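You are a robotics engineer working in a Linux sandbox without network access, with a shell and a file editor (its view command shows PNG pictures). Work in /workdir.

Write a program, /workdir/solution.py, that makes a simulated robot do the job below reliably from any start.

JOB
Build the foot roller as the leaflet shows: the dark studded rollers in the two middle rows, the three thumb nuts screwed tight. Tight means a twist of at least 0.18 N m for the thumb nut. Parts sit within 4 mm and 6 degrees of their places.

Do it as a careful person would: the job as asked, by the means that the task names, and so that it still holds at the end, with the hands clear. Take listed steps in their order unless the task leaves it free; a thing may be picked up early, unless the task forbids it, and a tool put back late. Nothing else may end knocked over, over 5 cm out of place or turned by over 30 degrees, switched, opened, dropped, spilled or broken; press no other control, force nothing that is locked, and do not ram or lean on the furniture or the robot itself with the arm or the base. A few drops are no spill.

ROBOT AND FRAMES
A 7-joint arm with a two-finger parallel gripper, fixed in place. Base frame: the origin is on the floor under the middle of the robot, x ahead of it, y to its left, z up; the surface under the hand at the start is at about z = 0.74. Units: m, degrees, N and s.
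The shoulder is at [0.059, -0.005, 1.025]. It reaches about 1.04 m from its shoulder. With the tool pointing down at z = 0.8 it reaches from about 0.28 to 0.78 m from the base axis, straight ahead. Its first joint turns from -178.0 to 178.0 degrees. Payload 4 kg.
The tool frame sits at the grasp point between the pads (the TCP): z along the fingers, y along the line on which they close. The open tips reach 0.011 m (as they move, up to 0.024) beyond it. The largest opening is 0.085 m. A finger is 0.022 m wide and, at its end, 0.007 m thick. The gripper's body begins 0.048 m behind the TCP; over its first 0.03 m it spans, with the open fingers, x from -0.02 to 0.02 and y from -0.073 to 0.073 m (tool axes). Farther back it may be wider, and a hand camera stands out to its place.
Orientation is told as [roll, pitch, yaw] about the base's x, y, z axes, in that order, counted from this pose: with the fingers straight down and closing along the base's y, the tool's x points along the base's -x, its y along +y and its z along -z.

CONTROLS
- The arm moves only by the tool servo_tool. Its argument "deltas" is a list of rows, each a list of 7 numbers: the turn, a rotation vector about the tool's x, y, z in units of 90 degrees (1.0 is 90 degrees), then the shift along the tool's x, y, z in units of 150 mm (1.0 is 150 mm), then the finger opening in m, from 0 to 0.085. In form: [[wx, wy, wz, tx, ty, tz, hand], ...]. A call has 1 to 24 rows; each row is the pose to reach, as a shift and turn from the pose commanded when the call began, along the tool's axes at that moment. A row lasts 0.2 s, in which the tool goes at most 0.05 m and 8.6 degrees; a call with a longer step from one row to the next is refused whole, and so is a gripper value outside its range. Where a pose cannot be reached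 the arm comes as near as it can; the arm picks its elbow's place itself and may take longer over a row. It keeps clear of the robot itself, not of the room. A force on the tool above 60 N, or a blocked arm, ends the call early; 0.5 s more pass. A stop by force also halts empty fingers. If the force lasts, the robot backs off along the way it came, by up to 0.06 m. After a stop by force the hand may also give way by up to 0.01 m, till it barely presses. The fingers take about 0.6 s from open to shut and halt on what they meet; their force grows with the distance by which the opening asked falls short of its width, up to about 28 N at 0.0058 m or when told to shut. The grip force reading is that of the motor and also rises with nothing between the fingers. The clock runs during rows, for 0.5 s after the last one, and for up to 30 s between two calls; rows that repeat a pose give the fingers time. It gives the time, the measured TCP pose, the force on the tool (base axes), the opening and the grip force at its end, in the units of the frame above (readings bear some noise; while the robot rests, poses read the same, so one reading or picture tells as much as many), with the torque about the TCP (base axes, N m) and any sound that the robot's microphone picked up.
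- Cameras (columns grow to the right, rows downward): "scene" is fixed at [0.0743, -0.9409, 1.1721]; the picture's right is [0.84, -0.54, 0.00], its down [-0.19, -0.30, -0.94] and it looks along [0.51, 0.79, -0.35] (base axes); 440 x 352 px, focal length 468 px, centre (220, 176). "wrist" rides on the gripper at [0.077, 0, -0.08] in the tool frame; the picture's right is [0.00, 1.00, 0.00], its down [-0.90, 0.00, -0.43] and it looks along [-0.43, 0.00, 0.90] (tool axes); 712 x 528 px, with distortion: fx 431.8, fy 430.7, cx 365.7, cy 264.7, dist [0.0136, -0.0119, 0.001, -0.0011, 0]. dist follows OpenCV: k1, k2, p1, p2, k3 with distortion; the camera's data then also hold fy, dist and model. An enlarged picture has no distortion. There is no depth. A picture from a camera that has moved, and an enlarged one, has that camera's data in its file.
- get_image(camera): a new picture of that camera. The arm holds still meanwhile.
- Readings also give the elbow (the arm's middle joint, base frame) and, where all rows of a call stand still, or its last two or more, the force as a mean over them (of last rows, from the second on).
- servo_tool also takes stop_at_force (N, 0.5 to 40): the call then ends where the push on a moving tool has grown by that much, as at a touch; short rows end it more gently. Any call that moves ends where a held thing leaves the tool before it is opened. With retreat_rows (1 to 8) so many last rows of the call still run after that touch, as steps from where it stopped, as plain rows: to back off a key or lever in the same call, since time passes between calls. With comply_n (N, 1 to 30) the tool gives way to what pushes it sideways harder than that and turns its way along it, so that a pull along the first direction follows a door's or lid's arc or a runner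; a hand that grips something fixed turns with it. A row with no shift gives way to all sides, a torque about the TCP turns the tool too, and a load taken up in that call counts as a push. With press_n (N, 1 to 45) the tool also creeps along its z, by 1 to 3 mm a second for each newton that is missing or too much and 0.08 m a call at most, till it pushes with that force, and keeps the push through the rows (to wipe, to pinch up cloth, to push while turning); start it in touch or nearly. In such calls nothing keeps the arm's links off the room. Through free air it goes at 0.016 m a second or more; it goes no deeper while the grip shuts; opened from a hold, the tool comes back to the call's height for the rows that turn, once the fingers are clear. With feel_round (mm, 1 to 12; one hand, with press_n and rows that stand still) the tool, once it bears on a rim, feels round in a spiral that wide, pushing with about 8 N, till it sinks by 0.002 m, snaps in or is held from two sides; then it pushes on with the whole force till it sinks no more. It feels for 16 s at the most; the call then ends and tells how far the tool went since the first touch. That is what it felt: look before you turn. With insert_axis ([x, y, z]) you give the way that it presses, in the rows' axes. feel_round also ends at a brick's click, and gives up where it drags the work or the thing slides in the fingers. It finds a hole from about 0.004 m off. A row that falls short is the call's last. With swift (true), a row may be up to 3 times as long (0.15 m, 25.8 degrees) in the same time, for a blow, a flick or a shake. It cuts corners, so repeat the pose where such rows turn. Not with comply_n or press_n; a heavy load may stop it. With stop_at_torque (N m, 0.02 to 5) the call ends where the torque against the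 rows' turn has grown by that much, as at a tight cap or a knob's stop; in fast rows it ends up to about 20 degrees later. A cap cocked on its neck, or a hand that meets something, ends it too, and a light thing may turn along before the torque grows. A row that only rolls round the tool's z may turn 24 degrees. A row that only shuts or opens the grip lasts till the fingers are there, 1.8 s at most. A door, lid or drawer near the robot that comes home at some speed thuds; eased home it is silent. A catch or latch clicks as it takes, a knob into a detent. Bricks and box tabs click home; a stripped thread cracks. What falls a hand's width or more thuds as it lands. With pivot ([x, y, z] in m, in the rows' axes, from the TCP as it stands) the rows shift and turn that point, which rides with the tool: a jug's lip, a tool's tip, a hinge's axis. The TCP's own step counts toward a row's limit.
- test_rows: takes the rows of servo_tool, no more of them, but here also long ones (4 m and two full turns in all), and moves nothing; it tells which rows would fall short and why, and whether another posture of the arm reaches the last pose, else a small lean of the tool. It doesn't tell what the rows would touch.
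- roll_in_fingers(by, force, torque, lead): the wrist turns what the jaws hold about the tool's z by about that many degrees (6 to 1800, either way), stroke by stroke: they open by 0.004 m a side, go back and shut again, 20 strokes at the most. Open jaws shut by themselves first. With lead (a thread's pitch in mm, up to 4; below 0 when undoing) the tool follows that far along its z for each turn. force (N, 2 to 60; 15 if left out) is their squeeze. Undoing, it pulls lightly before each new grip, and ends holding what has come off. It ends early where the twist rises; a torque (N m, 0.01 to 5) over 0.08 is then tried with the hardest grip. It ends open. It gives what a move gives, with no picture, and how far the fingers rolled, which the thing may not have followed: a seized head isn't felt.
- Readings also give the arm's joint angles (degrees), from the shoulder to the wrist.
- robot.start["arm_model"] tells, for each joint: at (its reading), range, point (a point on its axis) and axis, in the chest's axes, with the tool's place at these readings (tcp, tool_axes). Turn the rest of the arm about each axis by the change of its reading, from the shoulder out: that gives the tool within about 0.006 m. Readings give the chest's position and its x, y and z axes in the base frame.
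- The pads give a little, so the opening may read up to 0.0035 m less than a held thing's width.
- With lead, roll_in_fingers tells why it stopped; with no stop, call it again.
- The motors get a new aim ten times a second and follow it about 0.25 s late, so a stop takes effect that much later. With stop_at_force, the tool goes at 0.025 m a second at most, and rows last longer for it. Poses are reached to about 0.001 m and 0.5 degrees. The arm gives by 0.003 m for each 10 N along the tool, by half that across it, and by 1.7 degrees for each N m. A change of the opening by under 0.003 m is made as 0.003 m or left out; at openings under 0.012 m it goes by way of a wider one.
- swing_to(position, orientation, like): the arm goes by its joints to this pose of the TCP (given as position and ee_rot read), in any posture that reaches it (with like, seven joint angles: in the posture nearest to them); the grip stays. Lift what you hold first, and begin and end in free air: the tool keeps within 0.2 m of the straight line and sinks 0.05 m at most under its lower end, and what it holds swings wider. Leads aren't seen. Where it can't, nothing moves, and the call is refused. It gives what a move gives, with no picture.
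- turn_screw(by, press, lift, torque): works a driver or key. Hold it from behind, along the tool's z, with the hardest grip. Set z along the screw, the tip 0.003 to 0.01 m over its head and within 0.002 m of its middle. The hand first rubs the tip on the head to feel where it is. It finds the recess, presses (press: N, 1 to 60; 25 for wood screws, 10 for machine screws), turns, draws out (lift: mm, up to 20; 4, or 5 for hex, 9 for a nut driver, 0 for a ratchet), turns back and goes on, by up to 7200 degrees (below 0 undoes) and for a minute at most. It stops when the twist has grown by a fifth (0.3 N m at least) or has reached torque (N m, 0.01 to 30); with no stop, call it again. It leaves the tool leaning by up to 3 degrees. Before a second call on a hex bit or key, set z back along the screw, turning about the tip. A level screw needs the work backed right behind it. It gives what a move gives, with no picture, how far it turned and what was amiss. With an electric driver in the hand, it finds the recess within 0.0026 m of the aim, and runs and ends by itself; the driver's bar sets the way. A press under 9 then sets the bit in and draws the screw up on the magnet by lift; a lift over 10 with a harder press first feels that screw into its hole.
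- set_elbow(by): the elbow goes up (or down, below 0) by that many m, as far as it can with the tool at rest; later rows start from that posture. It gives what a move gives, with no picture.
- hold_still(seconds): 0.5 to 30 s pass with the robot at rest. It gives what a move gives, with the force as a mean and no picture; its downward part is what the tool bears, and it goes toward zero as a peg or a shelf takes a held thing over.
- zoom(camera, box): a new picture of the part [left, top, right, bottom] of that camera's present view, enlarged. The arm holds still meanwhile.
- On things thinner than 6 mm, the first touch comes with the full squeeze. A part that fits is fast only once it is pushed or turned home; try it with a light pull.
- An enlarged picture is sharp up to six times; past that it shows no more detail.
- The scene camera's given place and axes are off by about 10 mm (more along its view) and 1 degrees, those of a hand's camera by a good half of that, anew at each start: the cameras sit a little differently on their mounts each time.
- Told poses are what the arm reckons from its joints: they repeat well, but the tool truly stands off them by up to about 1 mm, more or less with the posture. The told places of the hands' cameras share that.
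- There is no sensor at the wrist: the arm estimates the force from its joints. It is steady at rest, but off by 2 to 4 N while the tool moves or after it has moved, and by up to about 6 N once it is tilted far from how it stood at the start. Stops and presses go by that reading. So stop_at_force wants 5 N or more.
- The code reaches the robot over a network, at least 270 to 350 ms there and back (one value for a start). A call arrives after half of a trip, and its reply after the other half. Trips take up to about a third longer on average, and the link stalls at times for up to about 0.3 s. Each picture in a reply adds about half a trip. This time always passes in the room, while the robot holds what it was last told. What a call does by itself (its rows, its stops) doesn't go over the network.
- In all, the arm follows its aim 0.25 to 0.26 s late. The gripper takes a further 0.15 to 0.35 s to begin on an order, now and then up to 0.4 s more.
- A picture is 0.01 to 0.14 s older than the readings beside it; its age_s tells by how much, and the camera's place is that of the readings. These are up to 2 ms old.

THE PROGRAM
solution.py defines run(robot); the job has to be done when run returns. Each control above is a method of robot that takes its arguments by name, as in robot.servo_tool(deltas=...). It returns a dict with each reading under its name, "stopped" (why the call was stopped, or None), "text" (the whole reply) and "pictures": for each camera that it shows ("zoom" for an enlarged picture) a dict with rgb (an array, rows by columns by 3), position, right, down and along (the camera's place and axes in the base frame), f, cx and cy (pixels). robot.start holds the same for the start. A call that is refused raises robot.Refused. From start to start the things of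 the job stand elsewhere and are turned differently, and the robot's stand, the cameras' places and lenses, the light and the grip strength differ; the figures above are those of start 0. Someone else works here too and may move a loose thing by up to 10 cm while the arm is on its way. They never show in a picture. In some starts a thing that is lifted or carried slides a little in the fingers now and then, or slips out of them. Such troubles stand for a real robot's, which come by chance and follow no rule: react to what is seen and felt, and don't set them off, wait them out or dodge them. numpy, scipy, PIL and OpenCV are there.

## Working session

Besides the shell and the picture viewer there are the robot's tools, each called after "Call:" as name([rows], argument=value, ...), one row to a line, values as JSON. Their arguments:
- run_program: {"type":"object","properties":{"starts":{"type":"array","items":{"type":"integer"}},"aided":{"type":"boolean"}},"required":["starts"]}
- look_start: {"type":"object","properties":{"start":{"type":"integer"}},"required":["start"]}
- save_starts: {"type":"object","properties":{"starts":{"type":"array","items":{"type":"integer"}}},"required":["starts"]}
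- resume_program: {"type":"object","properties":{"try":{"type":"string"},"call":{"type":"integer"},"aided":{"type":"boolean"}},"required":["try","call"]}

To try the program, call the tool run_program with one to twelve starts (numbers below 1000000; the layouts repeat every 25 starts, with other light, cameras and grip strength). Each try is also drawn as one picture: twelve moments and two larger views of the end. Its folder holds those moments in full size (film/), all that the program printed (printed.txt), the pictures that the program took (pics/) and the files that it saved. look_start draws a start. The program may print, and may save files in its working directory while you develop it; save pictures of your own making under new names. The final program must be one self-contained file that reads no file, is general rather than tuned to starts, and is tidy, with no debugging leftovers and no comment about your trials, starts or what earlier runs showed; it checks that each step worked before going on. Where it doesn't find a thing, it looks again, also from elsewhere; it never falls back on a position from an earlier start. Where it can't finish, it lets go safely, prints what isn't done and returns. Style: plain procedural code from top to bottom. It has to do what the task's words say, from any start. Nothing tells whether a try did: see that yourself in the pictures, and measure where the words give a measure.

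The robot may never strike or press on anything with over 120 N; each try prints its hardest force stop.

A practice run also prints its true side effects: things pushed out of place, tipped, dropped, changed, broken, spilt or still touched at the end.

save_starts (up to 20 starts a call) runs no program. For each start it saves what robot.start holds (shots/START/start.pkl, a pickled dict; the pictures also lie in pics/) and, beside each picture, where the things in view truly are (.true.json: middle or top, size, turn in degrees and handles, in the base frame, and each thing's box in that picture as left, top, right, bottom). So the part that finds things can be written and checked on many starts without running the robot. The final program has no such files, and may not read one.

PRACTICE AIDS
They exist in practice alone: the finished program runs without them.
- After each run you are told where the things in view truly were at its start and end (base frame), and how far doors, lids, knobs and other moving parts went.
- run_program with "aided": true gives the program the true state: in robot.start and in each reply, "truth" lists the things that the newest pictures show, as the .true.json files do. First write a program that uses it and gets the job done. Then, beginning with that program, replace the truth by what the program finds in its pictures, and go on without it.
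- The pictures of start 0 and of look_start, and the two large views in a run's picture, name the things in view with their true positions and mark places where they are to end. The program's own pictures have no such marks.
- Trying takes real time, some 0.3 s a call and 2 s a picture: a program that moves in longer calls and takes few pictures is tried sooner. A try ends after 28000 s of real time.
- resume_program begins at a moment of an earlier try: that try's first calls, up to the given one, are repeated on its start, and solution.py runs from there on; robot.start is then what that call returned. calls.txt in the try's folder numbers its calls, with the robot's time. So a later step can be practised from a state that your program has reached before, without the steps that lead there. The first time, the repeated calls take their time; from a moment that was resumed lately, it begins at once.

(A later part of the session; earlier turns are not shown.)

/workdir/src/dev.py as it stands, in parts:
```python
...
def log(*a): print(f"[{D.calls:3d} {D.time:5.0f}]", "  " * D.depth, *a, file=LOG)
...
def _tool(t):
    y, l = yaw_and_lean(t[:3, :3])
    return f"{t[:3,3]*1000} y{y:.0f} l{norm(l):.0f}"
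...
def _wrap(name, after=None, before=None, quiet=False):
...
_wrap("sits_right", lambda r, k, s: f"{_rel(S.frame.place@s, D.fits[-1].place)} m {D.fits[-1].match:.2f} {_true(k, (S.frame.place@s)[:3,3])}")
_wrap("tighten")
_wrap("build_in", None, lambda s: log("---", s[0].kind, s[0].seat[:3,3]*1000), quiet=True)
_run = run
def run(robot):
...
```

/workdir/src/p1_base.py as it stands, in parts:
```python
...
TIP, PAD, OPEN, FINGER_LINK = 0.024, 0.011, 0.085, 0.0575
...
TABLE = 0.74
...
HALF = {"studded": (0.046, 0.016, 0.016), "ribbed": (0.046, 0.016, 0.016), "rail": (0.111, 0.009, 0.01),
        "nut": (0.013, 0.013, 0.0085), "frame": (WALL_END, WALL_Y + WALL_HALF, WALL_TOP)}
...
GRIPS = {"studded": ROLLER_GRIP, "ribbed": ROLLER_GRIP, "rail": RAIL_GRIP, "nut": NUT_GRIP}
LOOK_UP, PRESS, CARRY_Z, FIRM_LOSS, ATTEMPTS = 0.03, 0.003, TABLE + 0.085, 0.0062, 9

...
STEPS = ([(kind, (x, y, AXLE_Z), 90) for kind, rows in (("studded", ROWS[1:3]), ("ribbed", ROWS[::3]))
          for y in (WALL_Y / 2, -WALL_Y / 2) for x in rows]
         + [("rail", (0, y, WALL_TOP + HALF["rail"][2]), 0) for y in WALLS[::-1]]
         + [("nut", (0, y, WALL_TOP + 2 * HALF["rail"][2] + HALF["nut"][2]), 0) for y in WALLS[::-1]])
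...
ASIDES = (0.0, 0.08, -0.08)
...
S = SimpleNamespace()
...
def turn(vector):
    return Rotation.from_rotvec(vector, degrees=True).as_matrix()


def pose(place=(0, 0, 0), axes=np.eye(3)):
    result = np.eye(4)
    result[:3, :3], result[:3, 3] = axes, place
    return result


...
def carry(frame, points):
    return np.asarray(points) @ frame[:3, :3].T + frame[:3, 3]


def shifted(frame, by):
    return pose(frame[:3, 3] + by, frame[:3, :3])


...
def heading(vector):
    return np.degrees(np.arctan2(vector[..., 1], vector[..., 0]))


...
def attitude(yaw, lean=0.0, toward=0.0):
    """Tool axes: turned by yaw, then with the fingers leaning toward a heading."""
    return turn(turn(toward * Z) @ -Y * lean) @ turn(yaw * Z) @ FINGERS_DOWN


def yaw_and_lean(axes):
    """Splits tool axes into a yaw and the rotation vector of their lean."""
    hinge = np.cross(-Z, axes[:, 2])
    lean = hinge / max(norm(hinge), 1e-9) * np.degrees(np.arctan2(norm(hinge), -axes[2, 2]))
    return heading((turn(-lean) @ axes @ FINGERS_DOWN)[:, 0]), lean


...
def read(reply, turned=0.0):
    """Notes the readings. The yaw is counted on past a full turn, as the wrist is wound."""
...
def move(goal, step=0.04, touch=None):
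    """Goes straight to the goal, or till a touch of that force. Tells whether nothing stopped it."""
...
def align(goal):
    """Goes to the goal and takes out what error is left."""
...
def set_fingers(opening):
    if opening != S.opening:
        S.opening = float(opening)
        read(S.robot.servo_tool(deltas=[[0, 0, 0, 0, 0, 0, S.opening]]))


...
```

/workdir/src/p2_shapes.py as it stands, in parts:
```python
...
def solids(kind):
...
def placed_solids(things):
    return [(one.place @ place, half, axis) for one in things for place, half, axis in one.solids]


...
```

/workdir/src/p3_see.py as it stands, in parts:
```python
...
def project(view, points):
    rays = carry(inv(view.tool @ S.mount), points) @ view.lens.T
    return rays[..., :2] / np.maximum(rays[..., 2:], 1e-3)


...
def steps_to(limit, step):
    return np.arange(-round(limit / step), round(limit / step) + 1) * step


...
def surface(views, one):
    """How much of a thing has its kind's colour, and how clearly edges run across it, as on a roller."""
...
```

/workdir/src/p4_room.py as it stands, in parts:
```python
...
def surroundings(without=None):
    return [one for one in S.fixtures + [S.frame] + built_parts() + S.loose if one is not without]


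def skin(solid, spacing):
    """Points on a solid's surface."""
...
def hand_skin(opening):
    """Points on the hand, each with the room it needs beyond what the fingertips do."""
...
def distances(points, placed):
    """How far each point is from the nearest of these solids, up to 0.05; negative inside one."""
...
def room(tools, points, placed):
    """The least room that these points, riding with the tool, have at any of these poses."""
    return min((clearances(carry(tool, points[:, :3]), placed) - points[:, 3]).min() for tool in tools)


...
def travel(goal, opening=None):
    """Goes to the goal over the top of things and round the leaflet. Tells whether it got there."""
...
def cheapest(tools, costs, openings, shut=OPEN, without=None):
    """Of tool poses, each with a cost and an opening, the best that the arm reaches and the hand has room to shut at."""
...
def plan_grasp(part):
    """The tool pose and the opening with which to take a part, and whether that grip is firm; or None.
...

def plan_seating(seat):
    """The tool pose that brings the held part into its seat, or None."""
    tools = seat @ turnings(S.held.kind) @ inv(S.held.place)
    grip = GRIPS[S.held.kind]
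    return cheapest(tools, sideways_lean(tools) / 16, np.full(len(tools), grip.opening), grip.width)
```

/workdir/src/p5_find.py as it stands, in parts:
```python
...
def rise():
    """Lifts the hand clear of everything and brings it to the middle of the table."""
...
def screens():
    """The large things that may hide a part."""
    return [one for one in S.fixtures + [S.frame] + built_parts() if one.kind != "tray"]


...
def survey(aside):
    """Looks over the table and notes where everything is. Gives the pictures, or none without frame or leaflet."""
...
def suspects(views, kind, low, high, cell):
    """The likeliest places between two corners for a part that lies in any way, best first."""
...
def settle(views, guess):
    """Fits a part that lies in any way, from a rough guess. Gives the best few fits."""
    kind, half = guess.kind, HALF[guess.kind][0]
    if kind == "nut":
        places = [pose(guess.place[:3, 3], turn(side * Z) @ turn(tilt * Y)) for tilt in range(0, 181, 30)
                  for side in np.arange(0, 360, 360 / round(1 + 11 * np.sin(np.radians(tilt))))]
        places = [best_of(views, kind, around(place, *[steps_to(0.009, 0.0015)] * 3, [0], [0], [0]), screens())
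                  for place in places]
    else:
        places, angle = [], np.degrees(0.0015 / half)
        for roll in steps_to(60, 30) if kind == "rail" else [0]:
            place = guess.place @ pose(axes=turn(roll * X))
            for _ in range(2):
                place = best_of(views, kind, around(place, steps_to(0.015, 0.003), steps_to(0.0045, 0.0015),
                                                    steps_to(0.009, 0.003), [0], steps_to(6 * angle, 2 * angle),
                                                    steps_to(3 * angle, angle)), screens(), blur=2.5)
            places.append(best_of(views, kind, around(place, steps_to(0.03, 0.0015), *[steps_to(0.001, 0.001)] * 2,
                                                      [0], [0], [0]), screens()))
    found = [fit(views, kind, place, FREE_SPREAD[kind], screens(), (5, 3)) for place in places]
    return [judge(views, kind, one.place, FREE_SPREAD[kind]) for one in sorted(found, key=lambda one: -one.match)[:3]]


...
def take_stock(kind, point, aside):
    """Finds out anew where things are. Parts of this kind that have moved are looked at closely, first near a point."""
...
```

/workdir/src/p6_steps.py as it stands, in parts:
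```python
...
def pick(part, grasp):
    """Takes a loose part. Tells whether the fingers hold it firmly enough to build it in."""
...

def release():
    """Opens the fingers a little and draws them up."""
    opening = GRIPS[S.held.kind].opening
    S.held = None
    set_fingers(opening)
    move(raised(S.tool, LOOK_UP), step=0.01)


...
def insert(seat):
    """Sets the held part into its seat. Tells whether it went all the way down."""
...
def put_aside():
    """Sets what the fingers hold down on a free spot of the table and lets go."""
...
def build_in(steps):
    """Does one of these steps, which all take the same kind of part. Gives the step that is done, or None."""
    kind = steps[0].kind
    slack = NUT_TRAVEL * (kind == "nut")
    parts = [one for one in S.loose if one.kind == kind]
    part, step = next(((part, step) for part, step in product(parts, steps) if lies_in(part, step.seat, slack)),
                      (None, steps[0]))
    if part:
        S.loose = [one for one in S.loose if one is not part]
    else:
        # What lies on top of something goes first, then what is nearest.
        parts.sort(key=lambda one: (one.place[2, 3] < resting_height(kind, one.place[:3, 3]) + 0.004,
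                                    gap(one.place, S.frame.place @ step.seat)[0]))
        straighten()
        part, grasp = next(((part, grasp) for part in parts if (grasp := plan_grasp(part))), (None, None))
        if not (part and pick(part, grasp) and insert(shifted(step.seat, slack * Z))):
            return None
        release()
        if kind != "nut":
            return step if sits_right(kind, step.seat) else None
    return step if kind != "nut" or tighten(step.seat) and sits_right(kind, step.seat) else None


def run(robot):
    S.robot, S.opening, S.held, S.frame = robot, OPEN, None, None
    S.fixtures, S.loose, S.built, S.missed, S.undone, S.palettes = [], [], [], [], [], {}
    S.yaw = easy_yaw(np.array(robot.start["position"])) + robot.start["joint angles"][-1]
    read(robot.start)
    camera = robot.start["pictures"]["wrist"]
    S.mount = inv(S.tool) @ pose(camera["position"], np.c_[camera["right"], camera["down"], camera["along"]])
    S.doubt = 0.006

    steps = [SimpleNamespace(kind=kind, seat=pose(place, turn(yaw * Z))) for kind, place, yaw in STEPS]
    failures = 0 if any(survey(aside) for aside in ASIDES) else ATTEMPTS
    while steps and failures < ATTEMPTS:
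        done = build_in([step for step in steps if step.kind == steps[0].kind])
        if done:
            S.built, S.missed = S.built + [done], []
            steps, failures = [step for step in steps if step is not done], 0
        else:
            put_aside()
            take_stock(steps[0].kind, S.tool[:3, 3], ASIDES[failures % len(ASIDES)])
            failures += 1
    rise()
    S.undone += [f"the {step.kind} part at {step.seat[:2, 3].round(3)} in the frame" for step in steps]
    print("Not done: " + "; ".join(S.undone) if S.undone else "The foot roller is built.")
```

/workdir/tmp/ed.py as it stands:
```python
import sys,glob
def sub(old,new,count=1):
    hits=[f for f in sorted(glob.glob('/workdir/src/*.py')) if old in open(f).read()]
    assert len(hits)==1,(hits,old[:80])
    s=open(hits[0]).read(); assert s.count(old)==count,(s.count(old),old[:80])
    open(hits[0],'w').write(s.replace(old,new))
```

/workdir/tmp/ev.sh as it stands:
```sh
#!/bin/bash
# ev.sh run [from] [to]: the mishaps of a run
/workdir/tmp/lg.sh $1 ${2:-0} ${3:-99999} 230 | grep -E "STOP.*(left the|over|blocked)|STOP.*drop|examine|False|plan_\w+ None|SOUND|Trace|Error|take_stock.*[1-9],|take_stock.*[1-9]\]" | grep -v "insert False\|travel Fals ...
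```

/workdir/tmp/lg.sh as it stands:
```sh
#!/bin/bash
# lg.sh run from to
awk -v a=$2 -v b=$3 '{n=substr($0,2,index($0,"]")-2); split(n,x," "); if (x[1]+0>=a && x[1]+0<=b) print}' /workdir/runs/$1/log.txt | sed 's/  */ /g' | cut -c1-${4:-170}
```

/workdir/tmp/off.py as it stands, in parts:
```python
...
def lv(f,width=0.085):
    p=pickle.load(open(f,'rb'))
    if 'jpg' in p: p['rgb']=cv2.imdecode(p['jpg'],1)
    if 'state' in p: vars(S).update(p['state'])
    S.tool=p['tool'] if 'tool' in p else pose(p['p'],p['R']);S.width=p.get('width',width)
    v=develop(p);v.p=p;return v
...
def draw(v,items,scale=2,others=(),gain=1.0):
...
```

Call:
run_program(starts=[33,34,35,36,37,39], aided=true)

```text
start 33: the program ran to its end; ended at 3962 s after 1682 calls; force stops 0; side effects: none; picture: runs/023_start33/film.png
truly, at the start (base frame, m): foot roller frame middle [0.64, -0.1, 0.774], turned -90.0 degrees; ribbed roller middle [0.552, 0.254, 0.762], turned -90.0 degrees; ribbed roller middle [0.614, 0.126, 0.762], turned -90.0 degrees; studded roller middle [0.552, 0.126, 0.762], turned -90.0 degrees; studded roller middle [0.676, 0.254, 0.762], turned -90.0 degrees; studded roller middle [0.676, 0.126, 0.762], turned -90.0 degrees; studded roller middle [0.738, 0.126, 0.762], turned -90.0 degrees; ribbed roller middle [0.614, 0.254, 0.762], turned -90.0 degrees; ribbed roller middle [0.738, 0.254, 0.762], turned -90.0 degrees; cover rail middle [0.645, -0.3, 0.762], turned -90.0 degrees; cover rail middle [0.645, -0.352, 0.762], turned -90.0 degrees; cover rail middle [0.645, -0.404, 0.762], turned -90.0 degrees; thumb nut middle [0.386, -0.241, 0.748], turned 74.0 degrees; thumb nut middle [0.726, -0.489, 0.754], turned -26.0 degrees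; thumb nut middle [0.76, -0.573, 0.748], turned -67.0 degrees; roller tray middle [0.645, 0.19, 0.748], turned -90.0 degrees
truly, at the end (base frame, m): foot roller frame middle [0.64, -0.1, 0.774], turned -90.0 degrees; ribbed roller middle [0.562, -0.159, 0.773], turned -90.0 degrees; ribbed roller middle [0.562, -0.041, 0.773], turned -90.0 degrees; studded roller middle [0.613, -0.16, 0.773], turned -90.0 degrees; studded roller middle [0.667, -0.159, 0.773], turned -90.0 degrees; studded roller middle [0.614, -0.04, 0.773], turned -90.0 degrees; studded roller middle [0.666, -0.041, 0.773], turned -90.0 degrees; ribbed roller middle [0.718, -0.159, 0.773], turned -90.0 degrees; ribbed roller middle [0.718, -0.041, 0.773], turned -90.0 degrees; cover rail middle [0.641, 0.019, 0.789], turned -90.0 degrees; cover rail middle [0.64, -0.1, 0.789], turned -90.0 degrees; cover rail middle [0.64, -0.219, 0.789], turned -90.0 degrees; thumb nut middle [0.64, 0.018, 0.807], turned 24.0 degrees; thumb nut middle [0.641, -0.128, 0.781], turned -17.0 degrees; thumb nut middle [0.64, -0.1, 0.807], turned -88.0 degrees; foot roller leaflet middle [0.878, -0.1, 0.873], turned -90.0 degrees
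Not done: the nut part at [ 0.  -0.1] in the frame
notes: travel@53 insert@53 travel@112 insert@112 travel@204 insert@204 travel@328 insert@328 travel@385 insert@385 travel@475 insert@475 travel@534 insert@534 travel@621 insert@621 travel@709 insert@709 pick@798 travel@850 insert@850 travel@939 insert@939 travel@1059 insert@1059 travel@1112 insert@1112 tra | pics 304 calls 1670 cpu 561

start 34: the program ran to its end; ended at 2744 s after 1266 calls; force stops 0; side effects: none; picture: runs/023_start34/film.png
truly, at the start (base frame, m): foot roller frame middle [0.636, -0.098, 0.774], turned -87.0 degrees; ribbed roller middle [0.552, 0.254, 0.762], turned -90.0 degrees; ribbed roller middle [0.614, 0.126, 0.762], turned -90.0 degrees; studded roller middle [0.552, 0.126, 0.762], turned -90.0 degrees; studded roller middle [0.676, 0.254, 0.762], turned -90.0 degrees; studded roller middle [0.676, 0.126, 0.762], turned -90.0 degrees; studded roller middle [0.738, 0.126, 0.762], turned -90.0 degrees; ribbed roller middle [0.614, 0.254, 0.762], turned -90.0 degrees; ribbed roller middle [0.738, 0.254, 0.762], turned -90.0 degrees; cover rail middle [0.645, -0.3, 0.762], turned -90.0 degrees; cover rail middle [0.645, -0.352, 0.762], turned -90.0 degrees; cover rail middle [0.645, -0.404, 0.762], turned -90.0 degrees; thumb nut middle [0.656, -0.57, 0.748], turned 13.0 degrees; thumb nut middle [0.852, -0.36, 0.748], turned -8.0 degrees; thumb nut middle [0.898, -0.417, 0.748], turned 95.0 degrees; roller tray middle [0.645, 0.19, 0.748], turned -90.0 degrees
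truly, at the end (base frame, m): foot roller frame middle [0.636, -0.098, 0.774], turned -87.0 degrees; ribbed roller middle [0.561, -0.161, 0.773], turned -87.0 degrees; ribbed roller middle [0.555, -0.043, 0.773], turned -87.0 degrees; studded roller middle [0.608, -0.039, 0.773], turned -87.0 degrees; studded roller middle [0.665, -0.156, 0.773], turned -88.0 degrees; studded roller middle [0.659, -0.037, 0.773], turned -87.0 degrees; studded roller middle [0.613, -0.159, 0.773], turned -88.0 degrees; ribbed roller middle [0.716, -0.153, 0.773], turned -87.0 degrees; ribbed roller middle [0.711, -0.035, 0.773], turned -88.0 degrees; cover rail middle [0.638, -0.24, 0.749], turned 89.0 degrees; cover rail middle [0.643, -0.325, 0.762], turned -86.0 degrees; cover rail middle [0.645, -0.404, 0.762], turned -90.0 degrees; thumb nut middle [0.656, -0.57, 0.748], turned 13.0 degrees; thumb nut middle [0.852, -0.36, 0.748], turned -8.0 degrees; thumb nut middle [0.898, -0.417, 0.748], turned 95.0 degrees; foot roller leaflet middle [0.878, -0.1, 0.873], turned -90.0 degrees
Not done: the rail part at [0.  0.1] in the frame; the rail part at [0. 0.] in the frame; the rail part at [ 0.  -0.1] in the frame; the nut part at [0.  0.1] in the frame; the nut part at [0. 0.] in the frame; the nut part at [ 0.  -0.1] in the frame
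notes: travel@57 insert@57 travel@116 insert@116 travel@238 insert@238 travel@295 insert@295 travel@380 insert@380 travel@501 insert@501 travel@589 insert@589 travel@676 insert@676 travel@759 insert@759 pick@813 pick@873 pick@928 pick@979 pick@1042 pick@1100 pick@1155 plan_grasp@1195 travel@1213 insert@121 | pics 226 calls 1255 cpu 453

start 35: the program ran to its end; ended at 3373 s after 1429 calls; force stops 0; side effects: none; picture: runs/023_start35/film.png
truly, at the start (base frame, m): foot roller frame middle [0.635, -0.098, 0.774], turned -93.0 degrees; ribbed roller middle [0.563, 0.257, 0.762], turned -91.0 degrees; ribbed roller middle [0.623, 0.127, 0.762], turned -91.0 degrees; studded roller middle [0.56, 0.129, 0.762], turned -91.0 degrees; studded roller middle [0.688, 0.254, 0.762], turned -91.0 degrees; studded roller middle [0.685, 0.126, 0.762], turned -91.0 degrees; studded roller middle [0.747, 0.124, 0.762], turned -91.0 degrees; ribbed roller middle [0.625, 0.255, 0.762], turned -91.0 degrees; ribbed roller middle [0.75, 0.252, 0.762], turned -91.0 degrees; cover rail middle [0.644, -0.299, 0.762], turned -91.0 degrees; cover rail middle [0.642, -0.351, 0.762], turned -91.0 degrees; cover rail middle [0.641, -0.403, 0.762], turned -91.0 degrees; thumb nut middle [0.523, -0.48, 0.754], turned -116.0 degrees; thumb nut middle [0.414, -0.229, 0.748], turned -9.0 degrees; thumb nut middle [0.872, -0.44, 0.748], turned -51.0 degrees; cover rail tray middle [0.641, -0.389, 0.748], turned -91.0 degrees
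truly, at the end (base frame, m): foot roller frame middle [0.635, -0.098, 0.774], turned -94.0 degrees; ribbed roller middle [0.553, -0.152, 0.773], turned -93.0 degrees; ribbed roller middle [0.561, -0.035, 0.773], turned -94.0 degrees; studded roller middle [0.613, -0.038, 0.773], turned -93.0 degrees; studded roller middle [0.658, -0.159, 0.773], turned -94.0 degrees; studded roller middle [0.665, -0.041, 0.773], turned -94.0 degrees; studded roller middle [0.604, -0.156, 0.773], turned -94.0 degrees; ribbed roller middle [0.71, -0.163, 0.773], turned -94.0 degrees; ribbed roller middle [0.717, -0.044, 0.773], turned -93.0 degrees; cover rail middle [0.643, 0.02, 0.789], turned -94.0 degrees; cover rail middle [0.634, -0.098, 0.789], turned -93.0 degrees; cover rail middle [0.628, -0.216, 0.789], turned -94.0 degrees; thumb nut middle [0.63, -0.189, 0.767], turned -92.0 degrees; thumb nut middle [0.642, 0.021, 0.807], turned -33.0 degrees; thumb nut middle [0.635, -0.098, 0.807], turned -74.0 degrees; foot roller leaflet middle [0.881, -0.105, 0.873], turned -91.0 degrees
Not done: the nut part at [ 0.  -0.1] in the frame
notes: travel@52 insert@52 travel@142 insert@142 travel@263 insert@263 travel@323 insert@323 travel@415 insert@415 travel@506 insert@506 travel@563 insert@563 travel@649 insert@649 travel@800 insert@800 travel@983 insert@983 plan_grasp@1022 plan_grasp@1089 plan_grasp@1126 plan_grasp@1162 plan_grasp@1198 pl | pics 252 calls 1419 cpu 434

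start 36: the program ran to its end; ended at 1934 s after 866 calls; force stops 0; side effects: fr roller3 on the floor; picture: runs/023_start36/film.png
truly, at the start (base frame, m): foot roller frame middle [0.634, -0.105, 0.774], turned -92.0 degrees; ribbed roller middle [0.552, 0.254, 0.762], turned -90.0 degrees; ribbed roller middle [0.614, 0.126, 0.762], turned -90.0 degrees; studded roller middle [0.552, 0.126, 0.762], turned -90.0 degrees; studded roller middle [0.676, 0.254, 0.762], turned -90.0 degrees; studded roller middle [0.676, 0.126, 0.762], turned -90.0 degrees; studded roller middle [0.738, 0.126, 0.762], turned -90.0 degrees; ribbed roller middle [0.614, 0.254, 0.762], turned -90.0 degrees; ribbed roller middle [0.738, 0.254, 0.762], turned -90.0 degrees; cover rail middle [0.645, -0.3, 0.762], turned -90.0 degrees; cover rail middle [0.645, -0.352, 0.762], turned -90.0 degrees; cover rail middle [0.645, -0.404, 0.762], turned -90.0 degrees; thumb nut middle [0.445, -0.289, 0.748], turned 92.0 degrees; thumb nut middle [0.65, -0.6, 0.748], turned 14.0 degrees; thumb nut middle [0.902, -0.362, 0.748], turned 95.0 degrees; roller tray middle [0.645, 0.19, 0.748], turned -90.0 degrees
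truly, at the end (base frame, m): foot roller frame middle [0.634, -0.105, 0.774], turned -92.0 degrees; ribbed roller middle [0.552, 0.254, 0.762], turned -90.0 degrees; ribbed roller middle [0.614, 0.126, 0.762], turned -90.0 degrees; studded roller middle [0.61, -0.045, 0.773], turned -93.0 degrees; studded roller middle [0.662, -0.047, 0.773], turned -92.0 degrees; studded roller middle [0.606, -0.163, 0.773], turned -92.0 degrees; ribbed roller middle [0.614, 0.254, 0.762], turned -90.0 degrees; ribbed roller middle [0.738, 0.254, 0.762], turned -90.0 degrees; cover rail middle [0.645, -0.3, 0.762], turned -90.0 degrees; cover rail middle [0.645, -0.352, 0.762], turned -90.0 degrees; cover rail middle [0.645, -0.404, 0.762], turned -90.0 degrees; thumb nut middle [0.445, -0.289, 0.748], turned 92.0 degrees; thumb nut middle [0.65, -0.6, 0.748], turned 14.0 degrees; thumb nut middle [0.902, -0.362, 0.748], turned 95.0 degrees; foot roller leaflet middle [0.877, -0.1, 0.873], turned -90.0 degrees; roller tray middle [0.645, 0.19, 0.748], turned -90.0 degrees
Not done: the studded part at [ 0.  -0.1] in the frame; the ribbed part at [-0.1  0.1] in the frame; the ribbed part at [0.1 0.1] in the frame; the ribbed part at [-0.1 -0.1] in the frame; the ribbed part at [ 0.1 -0.1] in the frame; the rail part at [0.  0.1] in the frame; the rail part at [0. 0.] in the frame; the rail part at [ 0.  -0.1] in the frame; the nut part at [0.  0.1] in the frame; the nut part at [0. 0.] in the frame; the nut part at [ 0.  -0.1] in the frame
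notes: travel@56 insert@56 travel@142 insert@142 travel@231 insert@231 travel@287 insert@287 travel@376 insert@376 insert@431 travel@433 | pics 194 calls 860 cpu 346

start 37: the program ran to its end; ended at 2641 s after 1052 calls; force stops 0; side effects: none; picture: runs/023_start37/film.png
truly, at the start (base frame, m): foot roller frame middle [0.62, -0.089, 0.774], turned -89.0 degrees; ribbed roller middle [0.552, 0.254, 0.762], turned -90.0 degrees; ribbed roller middle [0.614, 0.126, 0.762], turned -90.0 degrees; studded roller middle [0.552, 0.126, 0.762], turned -90.0 degrees; studded roller middle [0.676, 0.254, 0.762], turned -90.0 degrees; studded roller middle [0.676, 0.126, 0.762], turned -90.0 degrees; studded roller middle [0.738, 0.126, 0.762], turned -90.0 degrees; ribbed roller middle [0.614, 0.254, 0.762], turned -90.0 degrees; ribbed roller middle [0.738, 0.254, 0.762], turned -90.0 degrees; cover rail middle [0.552, -0.541, 0.75], turned -97.0 degrees; cover rail middle [0.645, -0.352, 0.762], turned -90.0 degrees; cover rail middle [0.645, -0.404, 0.762], turned -90.0 degrees; thumb nut middle [0.376, -0.256, 0.748], turned 112.0 degrees; thumb nut middle [0.671, -0.453, 0.754], turned 155.0 degrees; thumb nut middle [0.728, -0.567, 0.748], turned -46.0 degrees
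truly, at the end (base frame, m): foot roller frame middle [0.62, -0.089, 0.774], turned -89.0 degrees; ribbed roller middle [0.543, -0.15, 0.773], turned -89.0 degrees; ribbed roller middle [0.541, -0.031, 0.773], turned -89.0 degrees; studded roller middle [0.593, -0.031, 0.773], turned -89.0 degrees; studded roller middle [0.646, -0.147, 0.773], turned -89.0 degrees; studded roller middle [0.644, -0.03, 0.773], turned -89.0 degrees; studded roller middle [0.595, -0.149, 0.773], turned -89.0 degrees; ribbed roller middle [0.699, -0.147, 0.773], turned -89.0 degrees; ribbed roller middle [0.697, -0.029, 0.773], turned -89.0 degrees; cover rail middle [0.622, -0.207, 0.789], turned -89.0 degrees; cover rail middle [0.618, 0.029, 0.789], turned -89.0 degrees; cover rail middle [0.619, -0.089, 0.789], turned -89.0 degrees; thumb nut middle [0.618, 0.029, 0.807], turned 89.0 degrees; thumb nut middle [0.62, -0.089, 0.807], turned 133.0 degrees; thumb nut middle [0.622, -0.208, 0.807], turned -69.0 degrees; foot roller leaflet middle [0.878, -0.1, 0.873], turned -90.0 degrees
The foot roller is built.
notes: travel@86 insert@86 travel@206 insert@206 travel@263 insert@263 travel@387 insert@387 travel@476 insert@476 travel@565 insert@565 travel@690 insert@690 travel@777 insert@777 | pics 144 calls 1042 cpu 269

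start 39: the program ran to its end; ended at 3508 s after 1527 calls; force stops 0; side effects: none; picture: runs/023_start39/film.png
truly, at the start (base frame, m): foot roller frame middle [0.646, -0.198, 0.774], turned -88.0 degrees; ribbed roller middle [0.552, 0.154, 0.762], turned -90.0 degrees; ribbed roller middle [0.614, 0.026, 0.762], turned -90.0 degrees; studded roller middle [0.552, 0.026, 0.762], turned -90.0 degrees; studded roller middle [0.676, 0.154, 0.762], turned -90.0 degrees; studded roller middle [0.676, 0.026, 0.762], turned -90.0 degrees; studded roller middle [0.738, 0.026, 0.762], turned -90.0 degrees; ribbed roller middle [0.614, 0.154, 0.762], turned -90.0 degrees; ribbed roller middle [0.738, 0.154, 0.762], turned -90.0 degrees; cover rail middle [0.645, -0.4, 0.762], turned -90.0 degrees; cover rail middle [0.645, -0.452, 0.762], turned -90.0 degrees; cover rail middle [0.645, -0.504, 0.762], turned -90.0 degrees; thumb nut middle [0.396, -0.248, 0.748], turned 93.0 degrees; thumb nut middle [0.636, -0.603, 0.754], turned 178.0 degrees; thumb nut middle [0.841, -0.52, 0.748], turned -54.0 degrees; roller tray middle [0.645, 0.09, 0.748], turned -90.0 degrees
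truly, at the end (base frame, m): foot roller frame middle [0.646, -0.198, 0.774], turned -88.0 degrees; ribbed roller middle [0.57, -0.259, 0.773], turned 92.0 degrees; ribbed roller middle [0.567, -0.141, 0.773], turned -89.0 degrees; studded roller middle [0.622, -0.258, 0.773], turned -88.0 degrees; studded roller middle [0.673, -0.257, 0.773], turned -88.0 degrees; studded roller middle [0.619, -0.14, 0.773], turned -88.0 degrees; studded roller middle [0.671, -0.138, 0.773], turned -88.0 degrees; ribbed roller middle [0.727, -0.254, 0.773], turned -88.0 degrees; ribbed roller middle [0.723, -0.137, 0.773], turned -88.0 degrees; cover rail middle [0.643, -0.079, 0.789], turned -88.0 degrees; cover rail middle [0.647, -0.198, 0.789], turned -88.0 degrees; cover rail middle [0.649, -0.317, 0.789], turned -88.0 degrees; thumb nut middle [0.643, -0.079, 0.807], turned 88.0 degrees; thumb nut middle [0.646, -0.198, 0.807], turned 158.0 degrees; thumb nut middle [0.701, -0.232, 0.767], turned -91.0 degrees; roller tray middle [0.645, 0.09, 0.748], turned -90.0 degrees
Not done: the nut part at [ 0.  -0.1] in the frame
notes: travel@56 insert@56 travel@148 insert@148 travel@204 insert@204 pick@259 pick@317 travel@471 insert@471 travel@595 insert@595 travel@653 insert@653 travel@710 insert@710 travel@800 insert@800 travel@950 insert@950 travel@1073 insert@1073 plan_grasp@1112 plan_grasp@1188 plan_grasp@1225 plan_grasp@126 | pics 271 calls 1516 cpu 442
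```

```bash
cd /workdir; tmp/ev.sh 023_start34 750 1260 | grep -v "travel False" | cut -c1-200 | head -16; echo; tmp/lg.sh 023_start36 370 500 200 | uniq | grep -v "see_frame\|build_in\|take_stock" | head -22; for r in 33 35 39; do echo == $r; tmp/ev.sh 023_start$r | grep -v "travel False" | grep -A1 "drop\|left the" | grep -v "^--" | tail -4 | cut -c1-200; done
```

```text
[759 1648] STOP STRESS drop [0.634, -0.1494, 0.8567] [-2.5, 2.0, 1.1] 0.0
[798 1729] ex v134 at [ 640. -240.] -> rai[ 637.8 -242.3 765.1] ax[100. 3. 7.] zz0.39 m0.53/0.47 err [-0.2 -2.3 16.1] (tilt 90 yaw 89.0)
[813 1766] pick False w 0.0 [ 722.5 -252.7 795.5] y178 l35 firm False 
[853 1850] ex v145 at [ 640. -240.] -> rai[ 637.4 -241.9 763.2] ax[100. 5. 1.] zz0.40 m0.57/0.53 err [-0.6 -1.9 14.2] (tilt 90 yaw 89.0)
[873 1897] pick False w 0.0 [ 545.1 -264.5 787.6] y178 l32 firm False 
[913 1980] ex v157 at [ 640. -240.] -> rai[ 637.6 -241.9 763.1] ax[100. 5. 1.] zz0.40 m0.56/0.51 err [-0.4 -1.9 14.1] (tilt 90 yaw 89.0)
[928 2017] pick False w 0.0 [ 722.9 -251.6 788.9] y175 l38 firm False 
[968 2101] ex v168 at [ 640. -240.] -> rai[ 637.9 -242.4 764.5] ax[100. 3. 7.] zz0.39 m0.53/0.47 err [-0.1 -2.4 15.5] (tilt 90 yaw 89.0)
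[979 2132] pick False w 0.0 [ 716. -253.3 794.8] y171 l57 firm False 
[1019 2215] ex v179 at [ 633. -240.] -> rai[ 637.1 -242. 763.3] ax[100. 5. 1.] zz0.40 m0.55/0.50 err [-0.9 -2. 14.3] (tilt 90 yaw 89.0)
[1042 2266] pick False w 0.0 [ 542.2 -265.5 785.7] y173 l47 firm False 
[1082 2348] ex v192 at [ 640. -240.] -> rai[ 637.8 -242.2 764.3] ax[100. 3. 7.] zz0.39 m0.51/0.46 err [-0.2 -2.2 15.3] (tilt 90 yaw 89.0)
[1100 2388] pick False w 0.0 [ 684.5 -256.1 795.6] y178 l37 firm False 
[1140 2470] ex v204 at [ 640. -240.] -> rai[ 637.6 -241.9 763.1] ax[100. 5. 1.] zz0.41 m0.56/0.52 err [-0.4 -1.9 14.1] (tilt 90 yaw 89.0)
[1155 2507] pick False w 0.0 [ 722.9 -250.7 789.5] y176 l38 firm False 
[1195 2589] ex v215 at [ 633. -240.] -> rai[ 642.6 -241.4 762.5] ax[100. 5. -0.] zz0.41 m0.58/0.52 err [ 4.6 -1.4 13.5] (tilt 90 yaw 89.0)

[376 839] STOP servo_tool STRESS drop [0.658, -0.1561, 0.8585] [1.1, 1.0, 1.5] 0.0
[376 839] travel False [ 656.7 -163.7 819. ] y-92 l0 at [ 658. -156.1 858.5] y-92 l0 
[376 839] insert False [ 658. -156.1 858.5] y-92 l0 j[-22. 52. -16. 61. 14. 68. 95.] off [ 7.6 -1. 67.5] 
[378 842] put_aside None [ 658.4 -155.8 888.3] y-92 l0 
[406 894] survey v72 missing [1, 0, 0, 0] least merit 0.42 cpu17
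[415 925] examine None v75 at [ 724. -191.] -> stu[ 723.1 -190.7 772.6] ax[100. 7. -6.] zz1.00 m0.40/0.36 err [0.1 1.3 2.6] (tilt 23 yaw -176.0) 
[415 925] --- studded [ 26. -59.5 33. ]
[420 937] see_again True v76 [ 723.2 -192. 771.6] err [0.2 0. 1.6] (tilt 23 yaw -176.0) tool [ 756.4 -187.9 820.2] y-176 l12 j[ -5. 63. 35. 50. -40. 65. 39.] 
[431 954] insert False [ 756.9 -189.4 820.6] y-176 l14 j[ -4. 62. 35. 54. -42. 61. 42.] off [-25. -67.7 28.6] 
[433 960] STOP servo_tool STRESS drop [0.5454, -0.1855, 0.8607] [-1.1, -0.9, 1.3] 0.0
[433 960] travel False [ 430. -182.8 790.3] y90 l15 at [ 545.4 -185.5 860.7] y123 l11 
[435 964] put_aside None [ 545.7 -185. 890.5] y123 l11 
[463 1017] survey v83 missing [1, 0, 0, 0] least merit 0.57 cpu16
[473 1047] examine None v86 at [ 976. -471.] -> 
[484 1068] examine None v89 at [584. 40.] -> 
[486 1074] travel False [ 447.4 -216.7 863.5] y-147 l46 at [ 455.4 -194.7 865.3] y-152 l44 
[492 1083] examine None v91 at [ 545.7 -185. ] -> 
[492 1083] --- studded [ 26. -59.5 33. ]
[495 1098] put_aside None [ 559.9 -99.7 1050. ] y180 l32 
== 33
[1112 2356] STOP STRESS drop [0.5069, -0.1194, 0.8534] [-0.8, 1.4, -3.0] 0.0
[1151 2431] ex v195 at [ 507. -121.] -> nut[ 506.8 -120.4 748.8] ax[ -0. 2. 100.] zz1.00 m0.68/0.67 err [ 0.8 -0.4 0.8] (tilt 0 yaw 46.0)
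[1234 2775] STOP STRESS drop [0.6336, -0.0953, 0.8593] [-2.9, 0.4, -3.8] 0.0
[1273 2851] ex v210 at [ 640. -128.] -> nut[ 641.5 -128.1 781.3] ax[-43. 4. 90.] zz0.90 m0.65/0.63 err [ 0.5 -0.1 0.3] (tilt 25 yaw -16.0)
== 35
[800 1701] STOP STRESS drop [0.6376, -0.3514, 0.8569] [0.2, -0.6, -0.2] 0.0
[839 1781] ex v137 at [ 647. -352.] -> rai[ 642.9 -352.5 761.9] ax[-100. 1. -0.] zz1.00 m0.82/0.81 err [-0.1 -0.5 -0.1] (tilt 0 yaw -91.0)
[983 2232] STOP STRESS drop [0.6342, -0.1071, 0.8584] [0.2, -0.3, 1.1] 0.0
[1022 2306] ex v158 at [ 633. -191.] -> nut[ 634.4 -189.5 765.4] ax[-52. -30. 80.] zz0.80 m0.43/0.30 err [ 4.4 -0.5 -1.6] (tilt 90 yaw -92.0)
== 39
[950 1962] STOP STRESS drop [0.5607, -0.1358, 0.8562] [-2.5, 1.3, -0.4] 0.0
[989 2035] ex v162 at [ 493. -177.] -> nut[ 496.2 -179.1 748.6] ax[ 1. -0. 100.] zz1.00 m0.65/0.65 err [ 0.2 -0.1 0.6] (tilt 0 yaw 110.0)
[1073 2388] STOP STRESS drop [0.6577, -0.2276, 0.8591] [-0.8, 0.6, -0.1] 0.0
[1112 2462] ex v177 at [ 703. -233.] -> nut[ 701.8 -229.7 767.8] ax[100. -1. 7.] zz0.07 m0.50/0.45 err [0.8 0.3 0.8] (tilt 90 yaw -91.0)
```

```bash
cd /workdir; cat > tmp/slips.py <<'EOF'
import re,glob,os,numpy as np
for f in sorted(glob.glob('/workdir/runs/*/log.txt')):
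    run=f.split('/')[-2]; src=None; out=[]
    for ln in open(f):
        if m:=re.search(r'--- (\w+)',ln): kind=m[1]
        if m:=re.search(r'see_again True.*?\[([^\]]*)\] err',ln): src=np.array(m[1].split(),float)/1000
        if 'held thing left' in ln and src is not None:
            p=np.array(re.findall(r'\[([^\]]*)\]',ln)[1].split(','),float)
            out.append(f'{kind[:3]} d{np.hypot(*(p-src)[:2]):.2f} z{p[2]:.2f}')
    if out: print(run,' | '.join(out))
EOF
python tmp/slips.py; ls runs | wc -l
```

```text
012_start8 nut d0.36 z0.83
014_start13 nut d0.29 z0.84
014_start15 rib d0.10 z0.87
014_start20 rib d0.00 z0.81 | rai d0.00 z0.81 | nut d0.08 z0.88 | nut d0.21 z0.87
014_start23 stu d0.18 z0.87
014_start3 nut d0.01 z0.80
016_start20 stu d0.00 z0.85 | rib d0.00 z0.84 | rib d0.09 z0.86
016_start23 rib d0.00 z0.81 | nut d0.01 z0.85
017_start15 rib d0.18 z0.86
018_start16 nut d0.00 z0.85 | nut d0.13 z0.85
018_start23 rai d0.20 z0.86 | rai d0.07 z0.88 | rai d0.00 z0.81 | nut d0.19 z0.86
018_start32 stu d0.00 z0.86 | rai d0.00 z0.82
022_start16 stu d0.12 z0.86 | nut d0.01 z0.81
022_start33 rai d0.16 z0.86 | nut d0.28 z0.86
023_start33 stu d0.18 z0.86 | rib d0.00 z0.86 | rai d0.00 z0.82
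023_start39 stu d0.01 z0.83 | stu d0.01 z0.83
46
```

```bash
cd /workdir; cat > tmp/d13.py <<'EOF'
exec(open('/workdir/tmp/off.py').read())
rows=[]
for run,n,kind,p in (('023_start33',210,'nut',(.641,-.128,.781)),('023_start35',158,'nut',(.63,-.189,.767)),('023_start39',177,'nut',(.701,-.232,.767)),('023_start34',134,'rail',(.638,-.24,.749))):
    ims=[]
    lv(f'runs/{run}/v{n+1:03d}.pkl'); L=[q for q in S.loose if q.kind==kind and norm(q.place[:3,3]-p)<.03]
    for k in (n-2,n-1,n):
        v=lv(f'runs/{run}/v{k:03d}.pkl')
        c=project(v,np.array(p)).astype(int); h=80 if kind=='nut' else 240
        im=draw(v,L if kind=='rail' else [],1,screens()); im=np.pad(im,((h,h),(h,h),(0,0)))[c[1]:c[1]+2*h,c[0]:c[0]+2*h]
        ims.append(cv2.resize(im,(400,400) if kind=='rail' else (400,400))[(0 if kind=='rail' else 80):(400 if kind=='rail' else 320)])
    rows.append(np.hstack(ims))
cv2.imwrite('tmp/a.png',np.vstack(rows))
EOF
OMP_NUM_THREADS=1 python tmp/d13.py
```

```text
(no output)
```

View /workdir/tmp/a.png

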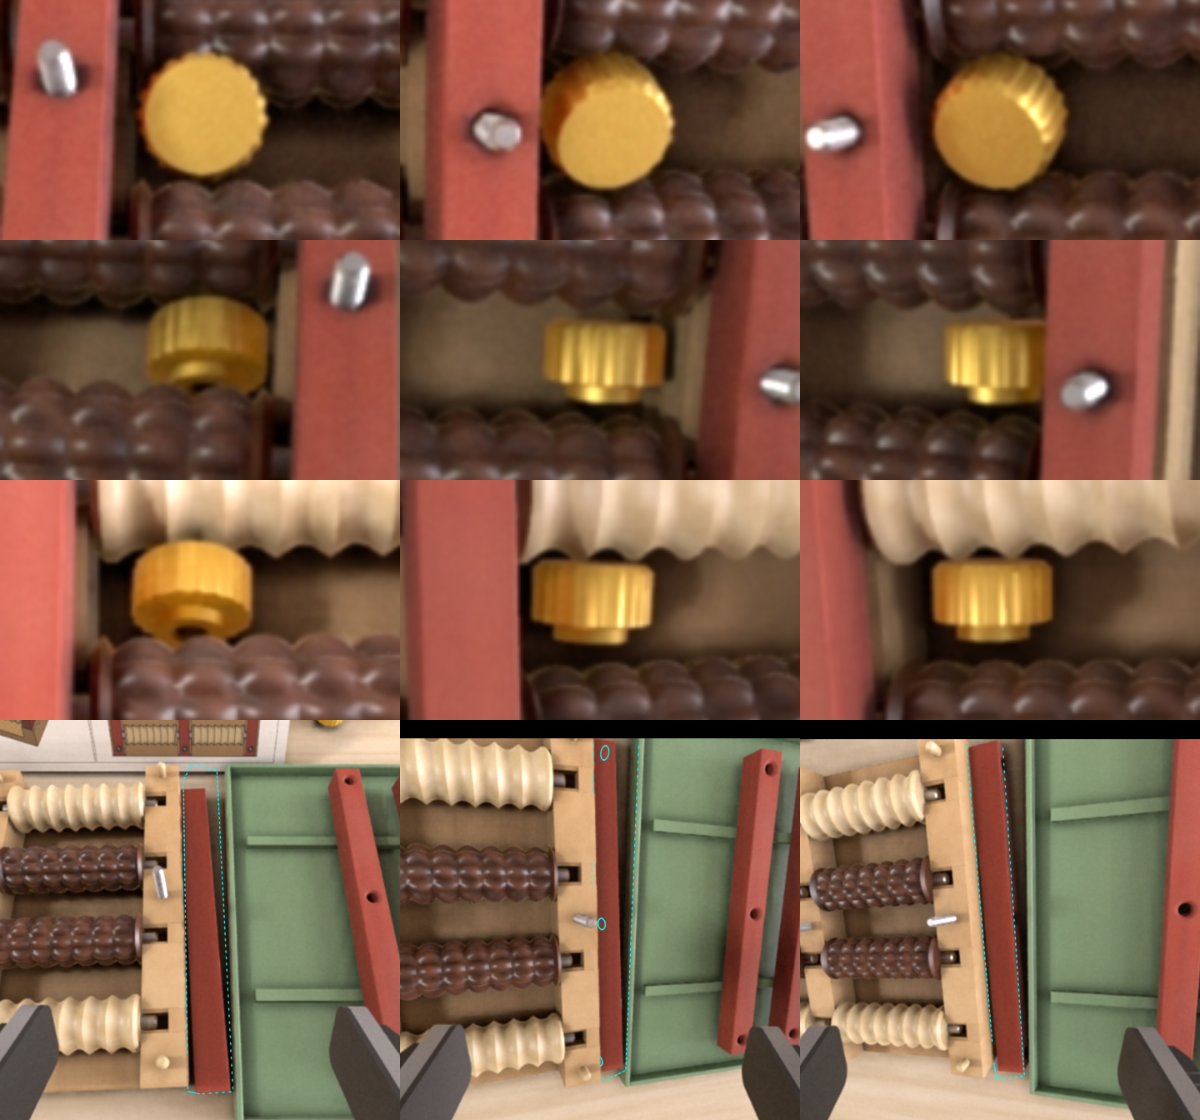

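```bash
cd /workdir; tmp/ev.sh 023_start33 1273 1500 | grep -v "travel False" | cut -c1-150 | head -6; cat > tmp/e.py <<'EOF'
exec(open('/workdir/tmp/ed.py').read())
sub('for roll in steps_to(60, 30) if kind == "rail" else [0]:','for roll in range(-60, 91, 30) if kind == "rail" else [0]:')
sub('''def plan_seating(seat):''','''def plan_drag(part):
    """The pose that holds the shut fingertips just over a part, and the way to draw it to a freer spot; or None."""
    points, placed = carry(part.place, skin(part.solids[0], 0.004)), placed_solids(surroundings(part))
    ways = turn(np.arange(0, 360, 2)[:, None] * Z) @ X * max(2 * PAD, 0.6 * HALF[part.kind][0])
    rooms = np.array([[distances(points + share * way, placed) for share in (0.3, 0.6, 1)] for way in ways])
    way = ways[(rooms[:, -1].clip(0, 0.02).mean(1) + 2 * rooms.min((1, 2)).clip(None, 0) - ways[:, 0] / 100).argmax()]
    top = points[(points[:, 2] - 0.2 * norm((points - part.place[:3, 3])[:, :2], axis=1)).argmax()]
    leans = [(0, 0)] + list(product((10, 20, 35, 50), range(0, 360, 45)))
    choices = list(product(heading(way) + np.arange(0, 360, 30), leans, steps_to(0.008, 0.004), steps_to(0.006, 0.003)))
    tools = np.array([pose(top + 0.004 * Z, attitude(yaw, *lean)) @ pose([x, y, -TIP]) for yaw, lean, x, y in choices])
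    costs = np.array([lean[0] / 10 + np.hypot(x, y) / 0.004 for _, lean, x, y in choices])
    plan = cheapest(tools, costs + 2 * abs(tools[:, :3, 1] @ way) / norm(way), np.zeros(len(tools)))
    return plan and (plan.tool, way)


def plan_seating(seat):''')
sub('''def release():''','''def drag(part):
    """Draws a part that the fingers have no room to grip to a freer spot, with the fingertips resting on it."""
    plan = plan_drag(part)
    if plan and travel(shifted(plan[0], LOOK_UP * Z), OPEN / 10):
        tool, way = plan
        set_fingers(0)
        move(tool, step=0.005, touch=7)
        align(tool)
        move(shifted(tool, -0.006 * Z), step=0.002, touch=8)
        move(shifted(S.tool, way), step=0.004, touch=20)
        move(shifted(S.tool, LOOK_UP * Z), step=0.01)


def release():''')
sub('''        if not (part and pick(part, grasp) and insert(shifted(step.seat, slack * Z))):
            return None
''','''        if parts and (part is None or len(S.missed) > 2):
            S.missed = []
            return drag(part or parts[0])
        if not (part and pick(part, grasp) and insert(shifted(step.seat, slack * Z))):
            return None
''')
sub('0.0062, 9','0.0062, 14')
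sub('''    steps = [SimpleNamespace(kind=kind, seat=pose(place, turn(yaw * Z))) for kind, place, yaw in STEPS]
    failures = 0 if any(survey(aside) for aside in ASIDES) else ATTEMPTS
    while steps and failures < ATTEMPTS:
        done = build_in([step for step in steps if step.kind == steps[0].kind])
        if done:
            S.built, S.missed = S.built + [done], []
            steps, failures = [step for step in steps if step is not done], 0
        else:
            put_aside()
            take_stock(steps[0].kind, S.tool[:3, 3], ASIDES[failures % len(ASIDES)])
            failures += 1
    rise()
''','''    steps = [SimpleNamespace(kind=kind, seat=pose(place, turn(yaw * Z))) for kind, place, yaw in STEPS]
    if any(survey(aside) for aside in ASIDES):
        steps = work_through(steps)
    rise()
''')
sub('''def run(robot):
    S.robot, S.opening, S.held, S.frame''','''def work_through(steps):
    """Does the steps kind by kind, taking stock anew after each mishap. Gives those that are left."""
    failures = 0
    while steps and failures < ATTEMPTS:
        done = build_in([step for step in steps if step.kind == steps[0].kind])
        if done:
            S.built, S.missed = S.built + [done], []
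            steps, failures = [step for step in steps if step is not done], 0
        else:
            put_aside()
            take_stock(steps[0].kind, S.tool[:3, 3], ASIDES[failures % len(ASIDES)])
            failures += 1
    return steps


def run(robot):
    S.robot, S.opening, S.held, S.frame''')
sub('''_wrap("tighten")''','''_wrap("tighten")
_wrap("plan_drag", lambda r, p: r and f"{_tool(r[0])} way {r[1]*1000}")
_wrap("drag", lambda r, p: _tool(S.tool))''')
EOF
python tmp/e.py
cat > tmp/d14.py <<'EOF'
exec(open('/workdir/tmp/off.py').read())
def ts(t):
    y,l=yaw_and_lean(t[:3,:3]); return f"{t[:3,3]*1000} y{y:.0f} l{norm(l):.0f}"
for run,n,kind,p in (('023_start33',210,'nut',(.641,-.128,.781)),('023_start35',158,'nut',(.63,-.189,.767)),('023_start39',177,'nut',(.701,-.232,.767)),('023_start34',134,'rail',(.638,-.24,.749))):
    vs=[lv(f'runs/{run}/v{k:03d}.pkl') for k in (n-2,n-1,n)]
    point=np.r_[p[:2],TABLE+.035]; t0=time.time()
    g=suspects(vs,kind,point-(.15,.15,.029),point+(.15,.15,.055),.004)
    R=settle(vs,g[0])
    for r in R: print('  ',(r.place[:3,3]-p)*1000,r.place[:3,2],f'{r.match:.2f} {r.merit:.2f}',surface(vs,r))
    part=max(R,key=lambda r:r.merit); S.loose.append(part); S.missed=[]; t1=time.time()
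    G=plan_grasp(part); t2=time.time(); d=plan_drag(part); t3=time.time()
    print(run,G and (ts(G.tool),G.firm),d and (ts(d[0]),d[1]*1000),f't{t1-t0:.0f} {t2-t1:.0f} {t3-t2:.0f}')
    for s in (.5,1,1.5):
        old=part.place; part.place=shifted(old,s*d[1]); G=plan_grasp(part); print('     ',s,G and (ts(G.tool),G.firm,G.opening,round(room([G.tool],hand_skin(G.opening),placed_solids(surroundings(part)))*1000,1))); part.place=old
EOF
OMP_NUM_THREADS=1 python tmp/d14.py
```

```text
[1273 2851] ex v210 at [ 640. -128.] -> nut[ 641.5 -128.1 781.3] ax[-43. 4. 90.] zz0.90 m0.65/0.63 err [ 0.5 -0.1 0.3] (tilt 25 yaw -16.0)
[1273 2851] plan_grasp None None
[1338 3170] plan_grasp None None
[1375 3248] ex v224 at [ 640. -128.] -> nut[ 641.7 -128.1 781.5] ax[-44. -1. 90.] zz0.90 m0.61/0.57 err [ 0.7 -0.1 0.5] (tilt 26 yaw -17.0)
[1375 3248] plan_grasp None None
[1411 3333] ex v234 at [ 640. -128.] -> nut[ 641.5 -128.2 781.1] ax[-43. 0. 90.] zz0.90 m0.64/0.59 err [ 0.5 -0.2 0.1] (tilt 26 yaw -17.0)
   [ 0.54 -0.16  0.36] [-0.43  0.04  0.9 ] 0.65 0.62 [0.97 0.14]
   [ 0.42 -0.23  0.73] [-0.25  0.    0.97] 0.57 0.55 [0.97 0.14]
   [ 0.43 -0.08  0.74] [-0.32 -0.13  0.94] 0.56 0.53 [0.96 0.13]
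023_start33 None ('[ 649.53 -129.65  822.6 ] y82 l0', array([ -3.06, -21.79,   0.  ])) t7 7 1
      0.5 ('[ 634.28 -150.63  806.88] y173 l25', np.False_, np.float64(0.06), np.float64(1.2))
      1 ('[ 632.15 -149.17  802.8 ] y176 l41', np.True_, np.float64(0.036), np.float64(4.8))
      1.5 ('[ 631.57 -159.9   802.86] y180 l37', np.True_, np.float64(0.036), np.float64(4.4))
   [ 4.6  -0.99 -0.6 ] [-0.58  0.08  0.81] 0.43 0.30 [0.78 0.25]
   [ 4.31 -0.47 -1.76] [-0.51 -0.3   0.8 ] 0.42 0.30 [0.82 0.27]
   [ 0.65 -0.8   1.69] [1.   0.   0.05] 0.42 0.37 [0.96 0.42]
023_start35 None ('[ 631.75 -191.63  809.63] y88 l0', array([ 0.77, 21.99,  0.  ])) t6 3 1
      0.5 None
      1 ('[ 622.73 -167.35  796.49] y177 l42', False, np.float64(0.036), np.float64(1.2))
      1.5 ('[ 623.45 -156.38  796.75] y177 l40', False, np.float64(0.036), np.float64(1.2))
   [0.8  2.34 0.79] [ 1.   -0.01  0.07] 0.51 0.46 [0.95 0.35]
   [3.92 2.33 1.43] [-1.   -0.03 -0.03] 0.39 0.37 [0.99 0.33]
   [ 4.94  2.28 -0.62] [-0.57  0.07  0.82] 0.42 0.30 [0.79 0.24]
023_start39 None ('[ 699.65 -227.62  808.74] y86 l0', array([ -1.53, -21.95,   0.  ])) t7 2 1
      0.5 ('[ 692.22 -245.1   795.29] y-177 l44', False, np.float64(0.044), np.float64(0.1))
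      1 ('[ 691.92 -252.04  795.84] y-177 l40', False, np.float64(0.036), np.float64(-0.0))
      1.5 ('[ 691.5  -262.99  796.07] y-177 l38', False, np.float64(0.036), np.float64(-0.6))
   [0.9  1.07 3.07] [ 0.05 -0.99 -0.16] 0.77 0.63 [0.96 0.04]
   [-0.34 -1.83 14.77] [-0.04  0.92  0.4 ] 0.57 0.52 [1.   0.05]
   [-0.02 -4.69 14.5 ] [-0.02 -0.81  0.58] 0.47 0.42 [0.96 0.04]
023_start34 None ('[ 639.61 -247.07  788.07] y-174 l10', array([-66.24,  -6.96,   0.  ])) t15 0 3
      0.5 ('[ 514.39 -249.12  783.61] y-178 l13', False, np.float64(0.029), np.float64(0.3))
      1 ('[ 479.   -254.41  775.06] y-178 l21', False, np.float64(0.029), np.float64(6.3))
      1.5 ('[ 483.82 -255.78  774.28] y-178 l21', False, np.float64(0.029), np.float64(5.5))
```

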